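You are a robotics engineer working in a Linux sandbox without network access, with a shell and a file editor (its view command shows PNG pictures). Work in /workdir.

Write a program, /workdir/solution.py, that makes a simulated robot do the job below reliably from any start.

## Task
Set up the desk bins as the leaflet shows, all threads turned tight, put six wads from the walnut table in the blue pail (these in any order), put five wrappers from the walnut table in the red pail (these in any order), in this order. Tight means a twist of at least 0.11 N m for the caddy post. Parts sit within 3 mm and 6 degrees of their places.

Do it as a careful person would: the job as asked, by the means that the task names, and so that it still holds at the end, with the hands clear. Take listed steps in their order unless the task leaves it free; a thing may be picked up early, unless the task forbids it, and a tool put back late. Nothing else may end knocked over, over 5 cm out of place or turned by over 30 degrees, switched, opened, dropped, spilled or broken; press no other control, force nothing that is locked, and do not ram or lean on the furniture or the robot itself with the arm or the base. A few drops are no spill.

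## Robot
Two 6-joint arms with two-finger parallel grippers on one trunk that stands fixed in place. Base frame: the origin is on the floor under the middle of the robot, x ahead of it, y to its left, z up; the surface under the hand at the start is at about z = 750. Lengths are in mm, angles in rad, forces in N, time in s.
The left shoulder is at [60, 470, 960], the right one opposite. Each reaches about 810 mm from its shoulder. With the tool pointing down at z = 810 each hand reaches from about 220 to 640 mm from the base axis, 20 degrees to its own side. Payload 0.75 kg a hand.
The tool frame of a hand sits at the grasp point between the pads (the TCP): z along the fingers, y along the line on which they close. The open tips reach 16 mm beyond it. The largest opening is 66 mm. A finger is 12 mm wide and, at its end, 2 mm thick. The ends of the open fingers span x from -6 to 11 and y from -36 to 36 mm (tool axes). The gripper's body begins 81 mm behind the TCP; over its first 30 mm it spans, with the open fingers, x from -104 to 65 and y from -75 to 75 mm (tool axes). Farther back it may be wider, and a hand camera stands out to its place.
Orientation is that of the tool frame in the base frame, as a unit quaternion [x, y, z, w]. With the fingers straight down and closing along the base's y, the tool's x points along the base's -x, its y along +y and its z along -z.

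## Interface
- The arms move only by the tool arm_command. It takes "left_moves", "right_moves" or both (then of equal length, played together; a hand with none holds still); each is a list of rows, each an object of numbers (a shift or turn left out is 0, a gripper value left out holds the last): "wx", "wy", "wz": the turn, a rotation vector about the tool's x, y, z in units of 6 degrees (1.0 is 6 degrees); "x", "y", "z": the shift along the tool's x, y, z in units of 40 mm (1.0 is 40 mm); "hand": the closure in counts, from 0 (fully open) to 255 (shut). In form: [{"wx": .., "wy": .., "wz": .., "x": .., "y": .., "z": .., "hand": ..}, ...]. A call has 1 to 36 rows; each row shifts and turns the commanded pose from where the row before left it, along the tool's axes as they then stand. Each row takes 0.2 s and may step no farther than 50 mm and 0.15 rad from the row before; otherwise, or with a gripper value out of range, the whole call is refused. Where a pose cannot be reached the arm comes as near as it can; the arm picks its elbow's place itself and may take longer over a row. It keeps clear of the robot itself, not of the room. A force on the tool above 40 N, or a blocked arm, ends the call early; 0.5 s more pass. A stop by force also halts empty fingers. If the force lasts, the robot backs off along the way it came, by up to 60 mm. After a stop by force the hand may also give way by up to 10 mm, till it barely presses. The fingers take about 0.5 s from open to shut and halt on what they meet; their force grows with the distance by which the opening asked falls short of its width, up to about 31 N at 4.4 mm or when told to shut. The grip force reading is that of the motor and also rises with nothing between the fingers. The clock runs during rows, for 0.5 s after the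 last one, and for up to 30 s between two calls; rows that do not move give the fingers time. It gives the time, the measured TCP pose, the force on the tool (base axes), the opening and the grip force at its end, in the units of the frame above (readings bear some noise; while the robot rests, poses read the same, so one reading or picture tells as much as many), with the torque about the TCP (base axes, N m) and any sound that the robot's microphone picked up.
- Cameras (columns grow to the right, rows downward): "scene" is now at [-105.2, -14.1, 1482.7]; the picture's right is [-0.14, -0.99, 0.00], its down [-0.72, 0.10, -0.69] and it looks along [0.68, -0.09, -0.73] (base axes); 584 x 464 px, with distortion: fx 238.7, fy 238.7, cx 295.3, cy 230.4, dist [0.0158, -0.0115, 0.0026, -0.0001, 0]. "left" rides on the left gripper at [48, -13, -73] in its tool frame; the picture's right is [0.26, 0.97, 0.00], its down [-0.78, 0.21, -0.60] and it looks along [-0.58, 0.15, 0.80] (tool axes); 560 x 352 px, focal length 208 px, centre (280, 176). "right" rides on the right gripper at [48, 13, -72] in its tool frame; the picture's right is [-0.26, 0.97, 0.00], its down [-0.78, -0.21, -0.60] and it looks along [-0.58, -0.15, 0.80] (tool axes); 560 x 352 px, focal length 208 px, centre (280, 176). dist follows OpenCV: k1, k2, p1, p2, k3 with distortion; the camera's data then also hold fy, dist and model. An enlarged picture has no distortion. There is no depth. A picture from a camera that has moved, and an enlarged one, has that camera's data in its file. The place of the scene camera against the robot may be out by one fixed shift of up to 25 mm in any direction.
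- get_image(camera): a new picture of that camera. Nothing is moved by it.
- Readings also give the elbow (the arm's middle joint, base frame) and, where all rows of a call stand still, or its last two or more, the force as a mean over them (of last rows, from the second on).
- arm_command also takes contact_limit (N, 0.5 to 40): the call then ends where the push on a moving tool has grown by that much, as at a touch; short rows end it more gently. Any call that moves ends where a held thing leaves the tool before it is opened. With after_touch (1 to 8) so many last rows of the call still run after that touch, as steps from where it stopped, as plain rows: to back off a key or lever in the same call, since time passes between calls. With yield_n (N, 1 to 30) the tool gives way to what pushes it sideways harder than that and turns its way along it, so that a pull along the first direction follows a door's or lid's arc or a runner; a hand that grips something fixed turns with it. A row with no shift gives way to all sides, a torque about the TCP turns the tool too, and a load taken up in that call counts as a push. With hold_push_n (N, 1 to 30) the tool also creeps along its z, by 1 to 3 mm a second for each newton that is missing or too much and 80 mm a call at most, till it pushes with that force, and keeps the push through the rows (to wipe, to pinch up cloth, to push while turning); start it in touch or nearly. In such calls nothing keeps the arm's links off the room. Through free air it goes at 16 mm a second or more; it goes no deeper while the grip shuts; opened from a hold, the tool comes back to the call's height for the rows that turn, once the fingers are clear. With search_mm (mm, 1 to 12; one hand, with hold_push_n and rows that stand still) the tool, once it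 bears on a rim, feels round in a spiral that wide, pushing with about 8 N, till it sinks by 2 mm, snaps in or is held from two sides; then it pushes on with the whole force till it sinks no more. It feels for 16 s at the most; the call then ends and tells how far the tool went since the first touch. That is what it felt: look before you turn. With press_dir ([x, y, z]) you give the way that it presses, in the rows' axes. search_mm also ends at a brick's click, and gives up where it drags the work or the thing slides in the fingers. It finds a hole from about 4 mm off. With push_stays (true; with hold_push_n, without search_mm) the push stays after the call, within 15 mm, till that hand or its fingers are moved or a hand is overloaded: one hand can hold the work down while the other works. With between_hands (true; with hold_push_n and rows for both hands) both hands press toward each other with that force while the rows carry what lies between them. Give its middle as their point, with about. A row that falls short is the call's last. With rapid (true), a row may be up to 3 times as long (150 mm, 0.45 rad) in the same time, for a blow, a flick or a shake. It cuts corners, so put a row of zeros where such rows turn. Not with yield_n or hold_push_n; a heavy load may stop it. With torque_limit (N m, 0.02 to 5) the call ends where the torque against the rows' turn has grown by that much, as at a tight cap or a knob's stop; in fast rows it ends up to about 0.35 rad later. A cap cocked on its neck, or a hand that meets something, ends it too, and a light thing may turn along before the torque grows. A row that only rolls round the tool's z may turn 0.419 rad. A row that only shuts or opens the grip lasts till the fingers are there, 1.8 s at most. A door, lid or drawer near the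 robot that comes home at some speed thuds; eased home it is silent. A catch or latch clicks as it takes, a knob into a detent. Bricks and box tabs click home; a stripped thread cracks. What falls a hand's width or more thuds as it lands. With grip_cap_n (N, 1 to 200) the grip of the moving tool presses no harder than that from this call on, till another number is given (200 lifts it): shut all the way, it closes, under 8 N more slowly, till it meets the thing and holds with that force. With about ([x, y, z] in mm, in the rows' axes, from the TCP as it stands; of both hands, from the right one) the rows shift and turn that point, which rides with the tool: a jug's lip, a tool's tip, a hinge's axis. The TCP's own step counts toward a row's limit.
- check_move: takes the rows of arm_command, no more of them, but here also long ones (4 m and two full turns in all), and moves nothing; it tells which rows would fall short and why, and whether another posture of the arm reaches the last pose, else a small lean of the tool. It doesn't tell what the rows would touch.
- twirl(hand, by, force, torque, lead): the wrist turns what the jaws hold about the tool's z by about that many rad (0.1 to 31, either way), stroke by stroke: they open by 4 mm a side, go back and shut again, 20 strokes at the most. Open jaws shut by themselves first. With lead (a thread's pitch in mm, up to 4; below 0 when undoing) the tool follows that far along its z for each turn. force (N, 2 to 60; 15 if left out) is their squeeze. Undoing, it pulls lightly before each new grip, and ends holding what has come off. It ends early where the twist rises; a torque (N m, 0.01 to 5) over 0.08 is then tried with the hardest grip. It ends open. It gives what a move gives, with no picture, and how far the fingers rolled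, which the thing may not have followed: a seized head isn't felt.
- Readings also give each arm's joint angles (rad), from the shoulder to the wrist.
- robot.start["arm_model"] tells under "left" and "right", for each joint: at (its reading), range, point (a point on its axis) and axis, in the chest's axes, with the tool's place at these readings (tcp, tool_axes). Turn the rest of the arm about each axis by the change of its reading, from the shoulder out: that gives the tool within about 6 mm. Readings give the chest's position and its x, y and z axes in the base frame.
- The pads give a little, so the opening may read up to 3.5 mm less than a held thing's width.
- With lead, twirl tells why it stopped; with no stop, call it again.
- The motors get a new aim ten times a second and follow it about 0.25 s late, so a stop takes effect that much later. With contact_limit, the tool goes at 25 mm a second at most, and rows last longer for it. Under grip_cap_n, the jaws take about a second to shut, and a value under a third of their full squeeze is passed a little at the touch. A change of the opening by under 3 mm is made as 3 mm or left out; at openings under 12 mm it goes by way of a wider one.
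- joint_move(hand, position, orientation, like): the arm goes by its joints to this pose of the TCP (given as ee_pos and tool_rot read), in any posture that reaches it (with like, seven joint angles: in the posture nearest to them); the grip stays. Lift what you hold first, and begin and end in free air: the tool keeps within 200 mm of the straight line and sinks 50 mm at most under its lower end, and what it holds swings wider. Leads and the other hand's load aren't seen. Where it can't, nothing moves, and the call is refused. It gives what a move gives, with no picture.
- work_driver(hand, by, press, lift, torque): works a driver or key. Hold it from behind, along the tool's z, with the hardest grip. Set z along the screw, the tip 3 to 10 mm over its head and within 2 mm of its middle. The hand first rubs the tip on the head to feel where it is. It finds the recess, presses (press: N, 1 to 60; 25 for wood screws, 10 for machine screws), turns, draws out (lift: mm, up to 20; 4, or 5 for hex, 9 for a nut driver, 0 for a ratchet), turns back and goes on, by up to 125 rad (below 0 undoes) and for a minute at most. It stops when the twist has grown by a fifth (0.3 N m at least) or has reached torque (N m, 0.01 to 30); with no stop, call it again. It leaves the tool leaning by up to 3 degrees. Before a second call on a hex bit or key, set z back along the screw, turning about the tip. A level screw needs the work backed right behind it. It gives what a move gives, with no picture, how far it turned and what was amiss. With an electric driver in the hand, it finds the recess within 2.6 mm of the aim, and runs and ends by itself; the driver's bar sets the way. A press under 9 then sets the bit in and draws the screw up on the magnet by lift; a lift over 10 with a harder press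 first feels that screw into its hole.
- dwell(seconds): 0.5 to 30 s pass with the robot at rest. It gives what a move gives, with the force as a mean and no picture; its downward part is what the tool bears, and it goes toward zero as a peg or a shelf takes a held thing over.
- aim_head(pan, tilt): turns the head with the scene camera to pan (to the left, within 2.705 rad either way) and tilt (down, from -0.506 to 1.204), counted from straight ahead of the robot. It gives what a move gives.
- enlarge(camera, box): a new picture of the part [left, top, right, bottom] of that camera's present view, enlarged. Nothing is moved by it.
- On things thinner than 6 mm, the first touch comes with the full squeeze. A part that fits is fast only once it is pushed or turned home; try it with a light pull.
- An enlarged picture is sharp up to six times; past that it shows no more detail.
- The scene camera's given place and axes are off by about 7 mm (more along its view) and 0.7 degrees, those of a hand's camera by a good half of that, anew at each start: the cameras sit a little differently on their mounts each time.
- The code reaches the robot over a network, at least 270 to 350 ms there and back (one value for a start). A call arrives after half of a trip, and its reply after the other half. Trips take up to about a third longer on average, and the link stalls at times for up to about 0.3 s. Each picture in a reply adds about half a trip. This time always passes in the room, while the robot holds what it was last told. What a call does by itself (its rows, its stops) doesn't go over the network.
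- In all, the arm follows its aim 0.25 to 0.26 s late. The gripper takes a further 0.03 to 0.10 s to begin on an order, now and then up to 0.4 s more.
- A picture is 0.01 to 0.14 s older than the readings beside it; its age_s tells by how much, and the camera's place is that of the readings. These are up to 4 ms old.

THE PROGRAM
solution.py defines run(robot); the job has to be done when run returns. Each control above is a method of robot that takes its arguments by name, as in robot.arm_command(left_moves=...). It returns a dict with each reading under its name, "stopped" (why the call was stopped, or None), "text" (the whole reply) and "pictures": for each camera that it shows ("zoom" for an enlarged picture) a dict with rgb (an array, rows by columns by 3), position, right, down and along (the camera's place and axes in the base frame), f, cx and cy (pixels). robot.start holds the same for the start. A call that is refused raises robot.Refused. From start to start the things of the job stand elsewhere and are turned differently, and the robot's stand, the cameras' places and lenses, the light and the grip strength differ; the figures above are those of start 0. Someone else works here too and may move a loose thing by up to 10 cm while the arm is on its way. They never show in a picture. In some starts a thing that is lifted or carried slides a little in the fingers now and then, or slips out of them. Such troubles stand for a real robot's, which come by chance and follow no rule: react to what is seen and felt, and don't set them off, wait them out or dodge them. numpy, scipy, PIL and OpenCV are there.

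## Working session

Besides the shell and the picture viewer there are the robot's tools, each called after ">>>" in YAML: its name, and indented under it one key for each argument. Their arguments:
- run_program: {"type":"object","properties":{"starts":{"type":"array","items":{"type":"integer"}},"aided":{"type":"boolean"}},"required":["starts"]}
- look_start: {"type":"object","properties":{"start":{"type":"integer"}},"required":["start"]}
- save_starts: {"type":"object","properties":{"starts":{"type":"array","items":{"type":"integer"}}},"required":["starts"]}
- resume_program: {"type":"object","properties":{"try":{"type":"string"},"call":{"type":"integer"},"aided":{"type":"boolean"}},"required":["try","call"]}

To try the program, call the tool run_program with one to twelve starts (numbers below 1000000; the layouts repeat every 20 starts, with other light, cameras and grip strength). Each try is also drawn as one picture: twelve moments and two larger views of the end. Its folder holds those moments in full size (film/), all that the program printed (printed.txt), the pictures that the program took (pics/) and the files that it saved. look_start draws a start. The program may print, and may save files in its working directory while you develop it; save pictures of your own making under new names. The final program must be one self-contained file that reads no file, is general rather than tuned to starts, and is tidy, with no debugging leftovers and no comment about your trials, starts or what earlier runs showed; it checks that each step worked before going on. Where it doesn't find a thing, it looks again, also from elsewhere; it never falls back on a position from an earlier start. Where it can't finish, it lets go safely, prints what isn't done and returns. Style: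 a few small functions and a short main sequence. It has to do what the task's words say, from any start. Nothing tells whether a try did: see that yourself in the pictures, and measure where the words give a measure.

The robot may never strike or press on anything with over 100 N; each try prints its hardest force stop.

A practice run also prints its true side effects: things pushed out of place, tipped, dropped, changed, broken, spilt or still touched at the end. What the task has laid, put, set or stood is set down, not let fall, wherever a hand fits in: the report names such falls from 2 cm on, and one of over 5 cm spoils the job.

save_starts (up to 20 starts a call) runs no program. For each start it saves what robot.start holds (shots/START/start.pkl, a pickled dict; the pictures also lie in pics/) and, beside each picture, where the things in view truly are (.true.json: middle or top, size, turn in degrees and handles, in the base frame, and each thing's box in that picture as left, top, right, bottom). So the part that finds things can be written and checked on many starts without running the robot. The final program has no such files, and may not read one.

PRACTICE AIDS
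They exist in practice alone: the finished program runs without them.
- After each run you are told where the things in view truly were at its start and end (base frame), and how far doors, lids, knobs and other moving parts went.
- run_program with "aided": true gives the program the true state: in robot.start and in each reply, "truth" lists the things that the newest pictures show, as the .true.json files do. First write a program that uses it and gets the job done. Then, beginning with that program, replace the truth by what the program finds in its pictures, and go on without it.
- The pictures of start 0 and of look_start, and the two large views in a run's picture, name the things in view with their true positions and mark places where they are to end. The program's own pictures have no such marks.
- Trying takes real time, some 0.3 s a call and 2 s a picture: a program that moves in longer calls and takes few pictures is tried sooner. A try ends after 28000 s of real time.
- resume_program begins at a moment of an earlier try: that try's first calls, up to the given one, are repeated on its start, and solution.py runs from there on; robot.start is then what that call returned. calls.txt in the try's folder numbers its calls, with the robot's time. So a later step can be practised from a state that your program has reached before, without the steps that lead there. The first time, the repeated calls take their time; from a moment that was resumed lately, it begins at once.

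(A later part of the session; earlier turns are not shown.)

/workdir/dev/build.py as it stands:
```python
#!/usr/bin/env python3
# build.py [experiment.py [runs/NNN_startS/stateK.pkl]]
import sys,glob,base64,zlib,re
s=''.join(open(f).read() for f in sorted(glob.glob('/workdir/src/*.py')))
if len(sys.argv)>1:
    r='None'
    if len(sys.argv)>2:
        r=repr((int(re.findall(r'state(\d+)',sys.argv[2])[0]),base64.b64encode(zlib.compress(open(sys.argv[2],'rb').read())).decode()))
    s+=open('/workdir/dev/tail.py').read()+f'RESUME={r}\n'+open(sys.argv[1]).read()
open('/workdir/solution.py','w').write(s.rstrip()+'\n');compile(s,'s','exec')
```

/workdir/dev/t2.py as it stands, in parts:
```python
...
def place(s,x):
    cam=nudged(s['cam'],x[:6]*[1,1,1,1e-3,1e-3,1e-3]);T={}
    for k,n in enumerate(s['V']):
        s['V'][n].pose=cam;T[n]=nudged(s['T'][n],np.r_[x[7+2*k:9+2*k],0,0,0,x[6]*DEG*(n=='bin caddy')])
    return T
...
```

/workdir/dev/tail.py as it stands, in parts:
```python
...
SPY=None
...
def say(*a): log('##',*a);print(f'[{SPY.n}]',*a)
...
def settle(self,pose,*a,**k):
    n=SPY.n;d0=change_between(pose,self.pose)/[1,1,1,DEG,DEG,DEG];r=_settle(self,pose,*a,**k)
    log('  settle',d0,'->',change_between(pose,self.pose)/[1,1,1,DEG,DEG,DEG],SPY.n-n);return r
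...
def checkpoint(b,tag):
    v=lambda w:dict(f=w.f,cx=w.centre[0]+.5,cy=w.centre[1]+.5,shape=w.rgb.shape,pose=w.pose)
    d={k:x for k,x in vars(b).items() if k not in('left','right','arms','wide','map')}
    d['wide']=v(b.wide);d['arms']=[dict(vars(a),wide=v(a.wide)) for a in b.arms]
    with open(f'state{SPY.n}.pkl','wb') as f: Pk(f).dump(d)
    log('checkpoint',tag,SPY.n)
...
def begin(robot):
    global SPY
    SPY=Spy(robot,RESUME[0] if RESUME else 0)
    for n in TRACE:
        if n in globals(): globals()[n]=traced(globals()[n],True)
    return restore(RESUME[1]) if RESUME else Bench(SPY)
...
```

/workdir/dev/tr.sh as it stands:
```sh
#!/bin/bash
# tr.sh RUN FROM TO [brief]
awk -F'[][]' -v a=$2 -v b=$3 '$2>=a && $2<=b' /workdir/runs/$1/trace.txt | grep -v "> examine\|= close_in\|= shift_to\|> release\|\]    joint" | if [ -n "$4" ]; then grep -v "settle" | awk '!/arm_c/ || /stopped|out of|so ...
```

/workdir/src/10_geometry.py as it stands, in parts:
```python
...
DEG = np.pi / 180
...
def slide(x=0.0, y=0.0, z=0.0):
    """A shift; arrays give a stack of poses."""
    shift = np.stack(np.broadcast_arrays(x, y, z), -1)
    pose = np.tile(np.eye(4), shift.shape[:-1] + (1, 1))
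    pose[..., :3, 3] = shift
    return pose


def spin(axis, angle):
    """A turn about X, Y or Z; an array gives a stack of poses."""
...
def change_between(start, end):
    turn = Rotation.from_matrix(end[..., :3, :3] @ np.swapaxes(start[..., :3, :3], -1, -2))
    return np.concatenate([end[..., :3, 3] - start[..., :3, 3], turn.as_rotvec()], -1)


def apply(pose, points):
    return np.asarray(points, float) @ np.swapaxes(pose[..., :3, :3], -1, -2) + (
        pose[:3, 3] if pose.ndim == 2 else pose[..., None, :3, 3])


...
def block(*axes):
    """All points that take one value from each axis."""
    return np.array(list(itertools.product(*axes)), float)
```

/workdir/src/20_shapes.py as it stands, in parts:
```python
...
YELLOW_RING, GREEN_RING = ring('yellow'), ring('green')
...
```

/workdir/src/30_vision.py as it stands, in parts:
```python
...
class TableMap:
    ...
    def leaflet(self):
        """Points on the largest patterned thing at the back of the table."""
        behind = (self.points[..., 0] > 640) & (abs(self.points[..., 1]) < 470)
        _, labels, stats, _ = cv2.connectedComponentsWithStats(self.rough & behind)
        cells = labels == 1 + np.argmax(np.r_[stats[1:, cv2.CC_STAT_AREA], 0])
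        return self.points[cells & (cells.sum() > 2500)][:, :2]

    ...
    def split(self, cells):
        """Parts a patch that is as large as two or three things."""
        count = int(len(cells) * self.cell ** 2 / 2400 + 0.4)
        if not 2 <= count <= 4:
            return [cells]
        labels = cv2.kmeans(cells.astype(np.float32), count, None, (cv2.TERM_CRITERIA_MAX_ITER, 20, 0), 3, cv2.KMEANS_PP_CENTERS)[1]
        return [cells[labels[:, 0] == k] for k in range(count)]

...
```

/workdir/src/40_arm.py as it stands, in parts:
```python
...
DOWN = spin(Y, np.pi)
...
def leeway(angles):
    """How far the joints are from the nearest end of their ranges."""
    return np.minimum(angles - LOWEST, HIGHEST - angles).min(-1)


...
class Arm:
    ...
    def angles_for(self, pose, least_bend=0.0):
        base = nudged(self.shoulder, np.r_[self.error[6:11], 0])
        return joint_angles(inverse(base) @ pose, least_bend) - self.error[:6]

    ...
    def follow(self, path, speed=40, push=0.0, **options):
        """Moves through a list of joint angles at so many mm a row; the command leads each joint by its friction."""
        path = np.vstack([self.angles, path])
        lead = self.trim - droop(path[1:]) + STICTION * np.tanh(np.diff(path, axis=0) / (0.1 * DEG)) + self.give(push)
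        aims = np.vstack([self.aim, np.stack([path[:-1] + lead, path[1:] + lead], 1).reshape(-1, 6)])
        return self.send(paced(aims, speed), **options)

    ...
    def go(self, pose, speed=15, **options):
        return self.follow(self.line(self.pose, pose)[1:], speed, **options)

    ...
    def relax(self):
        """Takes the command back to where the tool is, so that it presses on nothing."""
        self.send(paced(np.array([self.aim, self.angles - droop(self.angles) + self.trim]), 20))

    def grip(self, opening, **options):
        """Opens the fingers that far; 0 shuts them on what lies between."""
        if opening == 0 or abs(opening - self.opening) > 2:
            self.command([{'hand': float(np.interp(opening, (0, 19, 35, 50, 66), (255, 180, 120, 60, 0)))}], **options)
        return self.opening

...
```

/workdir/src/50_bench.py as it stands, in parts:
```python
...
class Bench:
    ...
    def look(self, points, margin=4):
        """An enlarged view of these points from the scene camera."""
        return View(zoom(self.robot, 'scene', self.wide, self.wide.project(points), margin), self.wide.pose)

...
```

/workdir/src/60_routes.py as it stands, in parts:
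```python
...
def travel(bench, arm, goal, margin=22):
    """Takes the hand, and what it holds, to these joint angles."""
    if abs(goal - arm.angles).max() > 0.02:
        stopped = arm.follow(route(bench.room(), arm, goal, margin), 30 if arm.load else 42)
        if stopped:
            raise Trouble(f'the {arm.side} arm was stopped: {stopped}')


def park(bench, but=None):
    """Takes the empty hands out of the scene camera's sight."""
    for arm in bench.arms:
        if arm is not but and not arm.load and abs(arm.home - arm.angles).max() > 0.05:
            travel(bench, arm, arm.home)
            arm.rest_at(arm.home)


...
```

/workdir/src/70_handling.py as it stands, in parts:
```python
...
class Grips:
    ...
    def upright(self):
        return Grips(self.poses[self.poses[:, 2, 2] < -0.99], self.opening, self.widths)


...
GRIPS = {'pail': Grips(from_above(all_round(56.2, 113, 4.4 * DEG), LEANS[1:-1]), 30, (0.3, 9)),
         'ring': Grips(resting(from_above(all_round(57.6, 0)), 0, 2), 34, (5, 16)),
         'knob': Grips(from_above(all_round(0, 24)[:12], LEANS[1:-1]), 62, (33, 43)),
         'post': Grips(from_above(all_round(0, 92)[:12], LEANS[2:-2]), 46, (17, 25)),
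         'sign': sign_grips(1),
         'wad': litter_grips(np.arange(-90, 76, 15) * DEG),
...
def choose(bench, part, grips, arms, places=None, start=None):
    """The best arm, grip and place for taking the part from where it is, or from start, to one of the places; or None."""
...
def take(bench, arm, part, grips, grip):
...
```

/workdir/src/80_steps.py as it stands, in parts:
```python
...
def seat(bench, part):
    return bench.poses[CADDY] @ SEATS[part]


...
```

```bash
cd /workdir && W=200 dev/tr.sh 038_start3 445 470 | grep -v "> push_down\|> sight\|> lead"; grep -h -i "thud\|click\|heard\|sound" runs/*/trace.txt | head -5; ls pics; W=520 python3 dev/pic.py 038_start3:f449,f451,463,464,470 4
```

```text
[445] arm_c l n=30 p=[349.8 159.7 913.2] F=[ 0.9 -0.4 1. ] w=9.7 t=836.4
[447] fit yellow ring <[355. 100.6 894.3] y-26.8 t1.1> d [ 2.1 0.2 1.3 -0.7 -0.1 -0. ] share 0.98
[449] fit caddy <[345.3 7.3 750. ] y-86.8 t0.0> d [-0. -0.1 -0. 0. 0. 0. ] share 0.77
[450] arm_c l n=2 p=[347.4 147.9 906.2] F=[-0.9 3.8 0.9] w=9.7 t=839.8
[451] arm_c l n=11 p=[347.4 147.9 906.7] F=[-0.7 1.3 -0.6] w=9.7 t=842.9
[452] arm_c l n=11 p=[348.5 146.6 908.6] F=[ 0.3 0.6 -1.5] w=9.7 t=845.9
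[452] settle [-1.5 1.1 -1.3 -0.2 0.3 -0. ] -> [-0.4 -0.2 1.1 -0. 0.1 0. ] 2
[452] checkpoint ring above 452
[452] ## <[362. 144.4 910.1] y167.0 t39.5> [-1.1 0.4 1.9 0.9 0.7 -1.5]
[453] arm_c l n=4 p=[349.4 146.6 900.6] F=[-0.6 -0.2 1.6] w=9.7 t=847.5
[453] ## 16 [ 0.5 -0.3 15.2 -0.2 -0.1 -0. ] [-0.6 -0.2 1.6] []
[454] arm_c l n=2 p=[350.2 146.5 897.2] F=[-0.2 0.4 2.2] w=9.7 t=848.7
[454] ## 12 [ 1.5 -0.4 11.7 -0. -0.3 0.1] [-0.2 0.4 2.2] []
[455] arm_c l n=2 p=[350.7 147.4 893.3] F=[-0.2 -0.2 2.3] w=9.7 t=849.9
[455] ## 8 [ 1.8 0.5 7.9 -0.2 -0.1 0.1] [-0.2 -0.2 2.3] []
[456] arm_c l n=2 p=[350.4 147.2 889.6] F=[-0.6 -0.2 2.5] w=9.7 t=851.1
[456] ## 4 [ 1.7 0.2 4.2 -0.2 -0.1 0.3] [-0.6 -0.2 2.5] []
[457] arm_c l n=2 p=[351. 147.2 887. ] F=[-0.4 1.6 4.9] w=9.7 t=852.6
[457] ## 0 [ 2.2 0.2 1.5 -0.2 -0.4 0.2] [-0.4 1.6 4.9] []
[458] arm_c l n=1 p=[350.4 147.9 886.3] F=[0.5 0.8 5. ] w=9.7 t=853.7
[458] ## F 4 [ 2. 0.8 1. -0.3 0. 0.6] [0.5 0.8 5. ] None []
[459] arm_c l n=2 p=[350.3 148.2 885.8] F=[ 1.1 0.1 10. ] w=9.7 t=855.0
[459] ## F 8 [ 1.8 1.1 0.6 -0.4 0.1 0.6] [ 1.1 0.1 10. ] None []
[460] arm_c l n=2 p=[350.6 148.1 885.7] F=[-1.9 5. 14.4] w=9.5 t=856.2
[460] ## F 12 [2.3 1.1 0.1 0. 0.1 0.7] [-1.9 5. 14.4] None []
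[461] arm_c l n=2 p=[350.3 149. 885.6] F=[ 2.4 -1.4 13.2] w=9.5 t=857.5
[461] ## F 16 [ 1.9 2. 0.1 -0.1 0.1 0.7] [ 2.4 -1.4 13.2] None []
[462] arm_c l n=3 p=[350.9 150.5 885. ] F=[-1.5 6. 21.2] w=9.5 t=858.9
[462] ## F 20 [ 2.7 3.5 -0.6 0. 0.1 0.8] [-1.5 6. 21.2] None []
[465] arm_c l n=2 p=[351.2 150.1 885.3] F=[-0.3 1.2 1.4] w=9.5 t=861.0
[466] arm_c l n=1 p=[351.9 149.5 886.2] F=[1.1 0.1 0. ] w=34.3 t=862.3
[467] arm_c l n=4 p=[323.8 153.4 920.3] F=[ 1.8 -3.8 -1.5] w=34.3 t=863.9
[468] arm_c l n=12 p=[ 280.7 521. 1076.3] F=[-0.1 1. -2.7] w=34.3 t=867.1
[470] checkpoint ring 470
[109]    arm_c r n=5  p=[ 444.1 -171.8  783.5] F=[-3.3 -2.5  5.1] w=0.0 t=206.1 heard: thud stops so far: 1, the hardest at 40 N stopped in row 4 (right hand): the force on the tool passed its limit at 40 N (the readings are from after the stop); the commanded pose is now the measured one
[161]    arm_c l n=1 {'grip_cap_n': 200} p=[524.3 137.9 784.4] F=[ 0.1 -1.   6.2] w=0.0 t=297.8 heard: thud stops so far: 3, the hardest at 40 N stopped in row 1 (left hand): the force on the tool passed its limit at 40 N (the readings are from after the stop); the commanded pose is now the measured one
[124]    arm_c r n=1 {'grip_cap_n': 200} p=[ 394.6 -110.5  779.9] F=[-2.  -2.9 13.9] w=21.9 t=243.2 heard: thud stops so far: 2, the hardest at 40 N stopped in row 1 (right hand): the force on the tool passed its limit at 40 N (the readings are from after the stop); the commanded pose is now the measured one
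[280]    arm_c l n=3  p=[345.5   8.9 929.7] F=[ 1.7 -2.5 20.6] w=36.5 t=579.5 heard: snap stops so far: 2, the hardest at 50 N
```

```bash
cd /workdir && cat > dev/x3.py <<'E'
def snd(): return SPY.last.get('heard') or [l for l in SPY.last['text'].split('\n') if 'heard' in l]
def run(robot):
  try:
    b=begin(robot);A=b.left;place=seat(b,YELLOW_RING);A.grip(0)
    for az in (180,0,90,250):
        T=place@spin(Z,az*DEG)@slide(0,57,17+16)@DOWN
        c=[T@spin(Z,k*np.pi/2) for k in (1,3)];T=max(c,key=lambda T:leeway(A.angles_for(T)))
        travel(b,A,A.angles_for(slide(z=25)@T));A.go(slide(z=8)@T);A.settle(slide(z=8)@T);A.go(T,4)
        for F in (4,12,20,26,32):
            s=A.follow([A.angles_for(T)],5,push=F);say(az,F,change_between(T,A.pose)/[1,1,1,DEG,DEG,DEG],A.force,s,snd())
            if snd() or s: break
        A.relax();A.go(slide(z=25)@T)
    park(b);b.look(apply(place,YELLOW_RING.corners));checkpoint(b,'ring')
  except SystemExit: pass
E
python3 dev/build.py dev/x3.py runs/038_start3/state470.pkl
```

```text
(no output)
```

View /tmp/m.png

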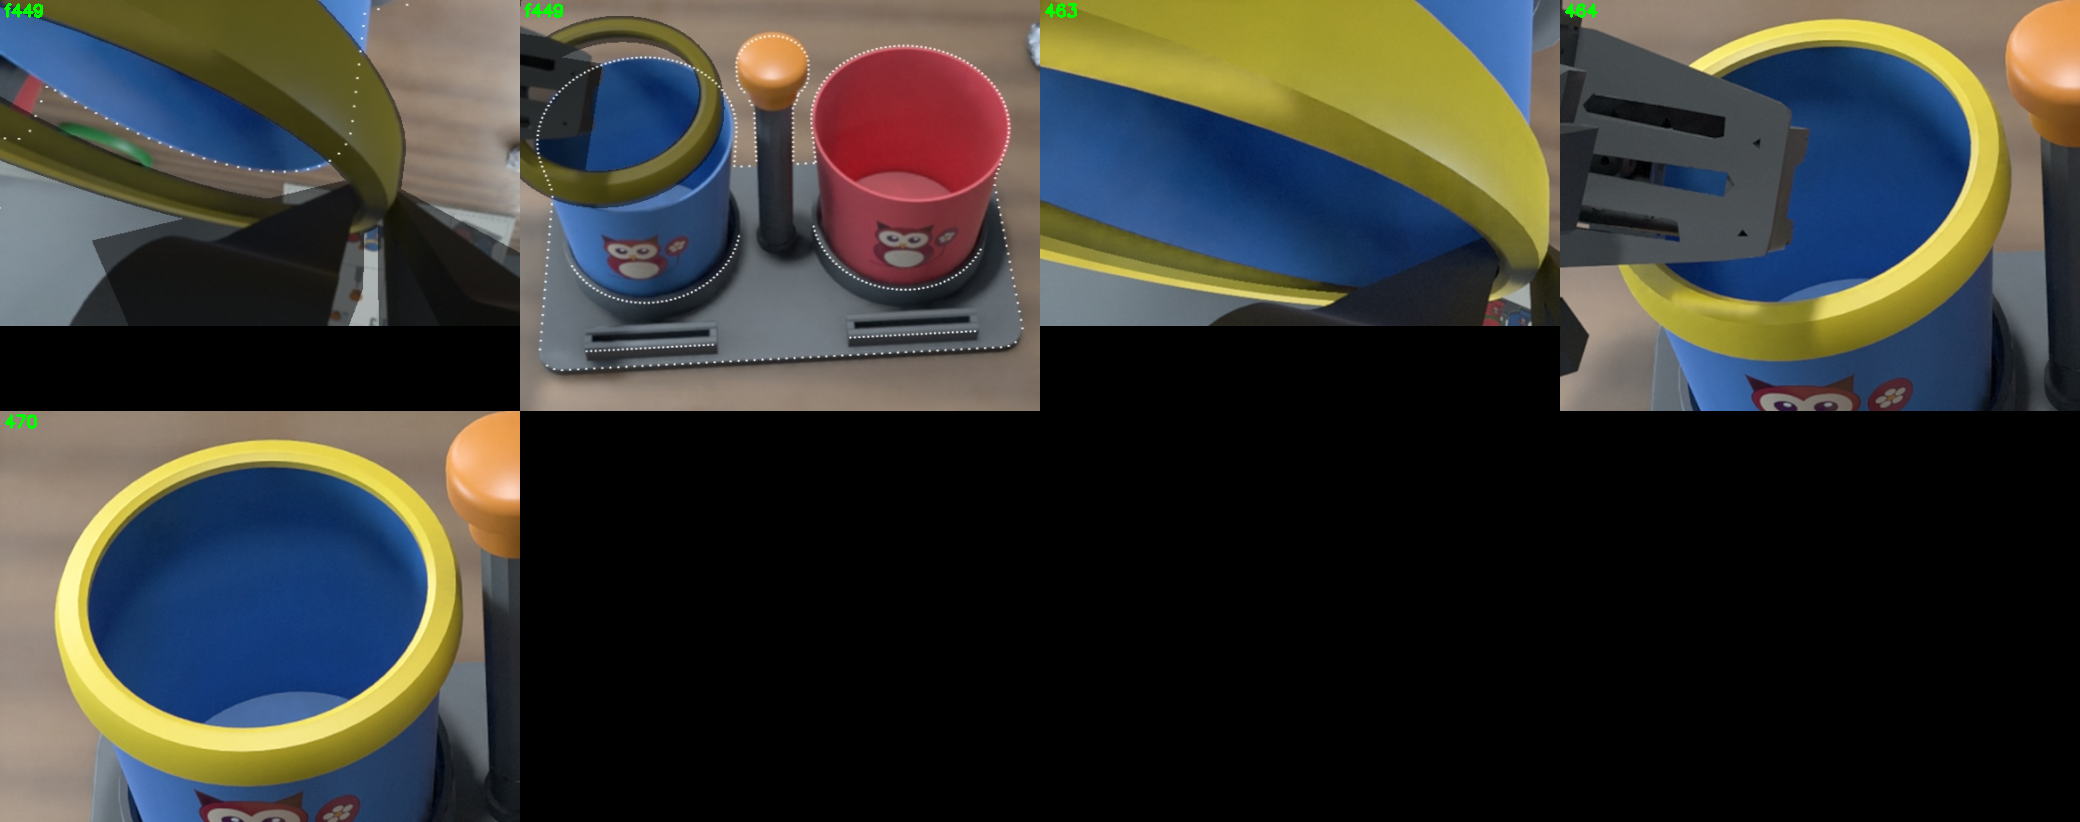

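>>> resume_program:
  try: "038_start3"
  call: 470

```text
start 3: the program ran to its end; ended at 962 s after 52 calls; force stops 0; side effects: none; picture: runs/039_start3/film.png
truly, at the start (base frame, mm): bin caddy middle [616.0, 103.0, 765.0], turned -85.0 degrees; blue pail middle [640.0, 370.0, 810.0], turned -84.0 degrees; blue sign middle [485.0, -315.0, 779.0], turned -90.0 degrees; red pail middle [687.0, -163.0, 810.0], turned -101.0 degrees; red sign middle [450.0, -315.0, 779.0], turned -90.0 degrees; caddy post middle [520.0, -315.0, 834.0], turned 90.0 degrees; carrying knob middle [576.0, 491.0, 767.0], turned -90.0 degrees; yellow pail ring middle [767.0, 570.0, 758.0], turned -134.0 degrees; green pail ring middle [687.0, -332.0, 758.0], turned -107.0 degrees; wad middle [535.0, 302.0, 763.0], turned -100.0 degrees; wad middle [294.0, 55.0, 763.0], turned 72.0 degrees; wad middle [569.0, -139.0, 763.0], turned -7.0 degrees; wad middle [387.0, 314.0, 762.0], turned 172.0 degrees; wad middle [435.0, 398.0, 761.0], turned -159.0 degrees; wad middle [274.0, -313.0, 762.0], turned -61.0 degrees; wrapper middle [448.0, 513.0, 760.0], turned -126.0 degrees
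truly, at the end (base frame, mm): bin caddy middle [333.0, 4.0, 765.0], turned -87.0 degrees; blue pail middle [343.0, 85.0, 818.0], turned -87.0 degrees; blue sign middle [484.0, -315.0, 779.0], turned -90.0 degrees; red pail middle [349.0, -75.0, 818.0], turned -88.0 degrees; red sign middle [449.0, -315.0, 779.0], turned -90.0 degrees; caddy post middle [347.0, 5.0, 842.0], turned -162.0 degrees; carrying knob middle [347.0, 6.0, 925.0], turned 7.0 degrees; yellow pail ring middle [344.0, 85.0, 875.0], turned -160.0 degrees; green pail ring middle [687.0, -332.0, 758.0], turned -107.0 degrees; wad middle [294.0, 341.0, 763.0], turned 64.0 degrees; wad middle [514.0, -197.0, 763.0], turned -6.0 degrees; wad middle [435.0, 398.0, 761.0], turned -159.0 degrees; wad middle [387.0, 314.0, 762.0], turned 172.0 degrees; wad middle [274.0, -313.0, 762.0], turned -61.0 degrees; wrapper middle [337.0, -368.0, 760.0], turned -99.0 degrees; wrapper middle [353.0, -291.0, 760.0], turned -60.0 degrees
[479] 180 4 [-0.9 -0.2  0.2  0.2  0.1 -0. ] [-1.6  1.8  3.2] None []
[480] 180 12 [-1.9  0.1 -0.2 -0.2 -0.  -0.1] [ 1.  -3.1 10.5] None []
[481] 180 20 [-4.5 -0.4 -0.7  0.3  0.4 -0.5] [-4.6  3.8 21.4] None []
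[482] 180 26 [-5.5 -1.  -1.   0.3  0.4 -0.5] [-3.9  2.7 24. ] None []
[483] 180 32 [-8.6 -2.6 -1.7  0.3  0.4 -0.8] [-3.3 -0.4 33.3] None []
[490] 0 4 [ 0.4 -0.3  0.3  0.  -0.1 -0.1] [ 1.4 -1.1  1.5] None []
[491] 0 12 [ 0.4 -0.  -0.1 -0.1 -0.1  0. ] [ 3.4 -3.   7.9] None []
[492] 0 20 [ 0.8  0.5 -0.4 -0.1 -0.2  0.1] [ 2.5 -2.8 18.1] None []
[493] 0 26 [ 1.1  0.9 -0.7 -0.1 -0.1  0. ] [-0.8  1.9 23.6] None []
[494] 0 32 [ 1.2  1.1 -0.8  0.  -0.1  0. ] [ 1.3 -0.6 28.7] None []
[500] 90 4 [ 0.6  0.2  0.1 -0.  -0.  -0.1] [ 1.5 -0.5  0.1] None []
[501] 90 12 [ 0.1  1.9 -0.1  0.4  0.2 -0.1] [0.9 0.  8.9] None []
[502] 90 20 [ 0.4  2.3 -0.5  0.1  0.   0.2] [ 0.6  1.8 20.4] None []
[503] 90 26 [ 0.5  3.7 -0.8  0.4  0.2  0.1] [-2.7  5.1 26. ] None []
[504] 90 32 [ 1.4  3.9 -1.1  0.5  0.4  0.1] [-2.8  6.3 34.7] None []
[513] 250 4 [-2.   0.8 -2.1  0.3  0.3 -0.1] [-5.1  1.5  2.8] None []
[514] 250 12 [-0.6 -0.2 -2.6  0.   0.1 -0.1] [-6.1 -1.1 10.5] None []
[515] 250 20 [-9.3 -1.3 -8.2  1.   0.8 -1. ] [-8.7  0.9 13.2] None []
[516] 250 26 [-13.2  -2.5 -10.9   1.3   1.   -1.4] [-9.3  0.  20.3] None []
[517] 250 32 [-13.1  -3.  -11.4   1.1   0.7  -1.6] [-7.  -3.9 26.7] None []
```

```bash
cd /workdir && cat > dev/x3.py <<'E'
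def snd(): return SPY.last.get('heard') or [l for l in SPY.last['text'].split('\n') if 'heard' in l]
def run(robot):
  try:
    b=begin(robot);A=b.left
    x=b.leaflet[:,0].min();y=b.leaflet[:,1];say(b.leaflet)
    for ya,yb in ((y.min(),y.mean()),(y.mean(),y.max())): b.look(block((x,x+60),(ya,yb),(760,980)))
    G=GRIPS['ring'].upright();arm,grip,_=choose(b,YELLOW_RING,G,[A]);take(b,A,YELLOW_RING,G,grip);say(A.force,snd())
  except SystemExit: pass
E
python3 dev/build.py dev/x3.py runs/038_start3/state470.pkl
```

```text
(no output)
```

>>> resume_program:
  try: "038_start3"
  call: 470

```text
start 3: the program ran to its end; ended at 886 s after 14 calls; force stops 0; side effects: bins blue ring is still touched; picture: runs/040_start3/film.png
truly, at the start (base frame, mm): bin caddy middle [616.0, 103.0, 765.0], turned -85.0 degrees; blue pail middle [640.0, 370.0, 810.0], turned -84.0 degrees; blue sign middle [485.0, -315.0, 779.0], turned -90.0 degrees; red pail middle [687.0, -163.0, 810.0], turned -101.0 degrees; red sign middle [450.0, -315.0, 779.0], turned -90.0 degrees; caddy post middle [520.0, -315.0, 834.0], turned 90.0 degrees; carrying knob middle [576.0, 491.0, 767.0], turned -90.0 degrees; yellow pail ring middle [767.0, 570.0, 758.0], turned -134.0 degrees; green pail ring middle [687.0, -332.0, 758.0], turned -107.0 degrees; wad middle [535.0, 302.0, 763.0], turned -100.0 degrees; wad middle [294.0, 55.0, 763.0], turned 72.0 degrees; wad middle [569.0, -139.0, 763.0], turned -7.0 degrees; wad middle [387.0, 314.0, 762.0], turned 172.0 degrees; wad middle [435.0, 398.0, 761.0], turned -159.0 degrees; wad middle [274.0, -313.0, 762.0], turned -61.0 degrees; wrapper middle [448.0, 513.0, 760.0], turned -126.0 degrees
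truly, at the end (base frame, mm): bin caddy middle [331.0, 5.0, 765.0], turned -87.0 degrees; blue pail middle [339.0, 85.0, 818.0], turned -87.0 degrees; blue sign middle [484.0, -315.0, 779.0], turned -90.0 degrees; red pail middle [348.0, -75.0, 818.0], turned -88.0 degrees; red sign middle [449.0, -315.0, 779.0], turned -90.0 degrees; caddy post middle [345.0, 5.0, 842.0], turned -162.0 degrees; carrying knob middle [345.0, 6.0, 925.0], turned 3.0 degrees; yellow pail ring middle [340.0, 85.0, 893.0], turned -159.0 degrees; green pail ring middle [687.0, -332.0, 758.0], turned -107.0 degrees; wad middle [294.0, 341.0, 763.0], turned 64.0 degrees; blue pail top [339.0, 85.0, 762.0], turned -87.0 degrees; wad middle [514.0, -197.0, 763.0], turned -6.0 degrees; wad middle [435.0, 398.0, 761.0], turned -159.0 degrees; wad middle [387.0, 314.0, 762.0], turned 172.0 degrees; wad middle [274.0, -313.0, 762.0], turned -61.0 degrees; wrapper middle [337.0, -368.0, 760.0], turned -99.0 degrees
[474] [[ 930.     0. ]
 [ 878.5  444.5]
 [ 875.5  444.5]
 [ 779.5  413. ]
 [ 775.   411.5]
 [ 757.   404. ]
 [ 743.5  398. ]
 [ 737.5  395. ]
 [ 722.5  380. ]
 [ 721.   375.5]
 [ 719.5  288.5]
 [ 719.5  285.5]
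 [ 724.   -13. ]
 [ 725.5  -20.5]
 [ 728.5  -29.5]
 [ 731.5  -32.5]
 [ 880.  -100. ]]
[484] [ 0.8 -1.3 -3.4] []
```

```bash
cd /workdir && ls && ls src dev && wc -l src/* && W=800 python3 dev/pic.py 040_start3:475,476 2
```

```text
dev
pics
runs
shots
solution.py
src
start0
trace.txt
dev:
an1.py
an2.py
an3.py
an4.py
base.py
build.py
cal_005_start13.pkl
cal_005_start9.pkl
cams009.pkl
e1.py
e2.py
e3.py
e4.py
e5.py
e6.py
fitcaddy.py
fitfinger.py
kin.py
layouts.pkl
lib.py
m1.py
m2.py
mklay.py
mksight.py
mock.py
mont.py
off.py
pic.py
sight005.pkl
sight023.pkl
t1.py
t10.py
t11.py
t12.py
t13.py
t2.py
t3.py
t4.py
t5.py
t6.py
t7.py
t8.py
t9.py
tail.py
tr.sh
vt.py
x1.py
x2.py
x3.py

src:
10_geometry.py
20_shapes.py
30_vision.py
40_arm.py
50_bench.py
60_routes.py
70_handling.py
75_caddy.py
80_steps.py
90_main.py
  103 src/10_geometry.py
  120 src/20_shapes.py
  290 src/30_vision.py
  251 src/40_arm.py
  104 src/50_bench.py
  157 src/60_routes.py
  268 src/70_handling.py
   78 src/75_caddy.py
  148 src/80_steps.py
   28 src/90_main.py
 1547 total
```

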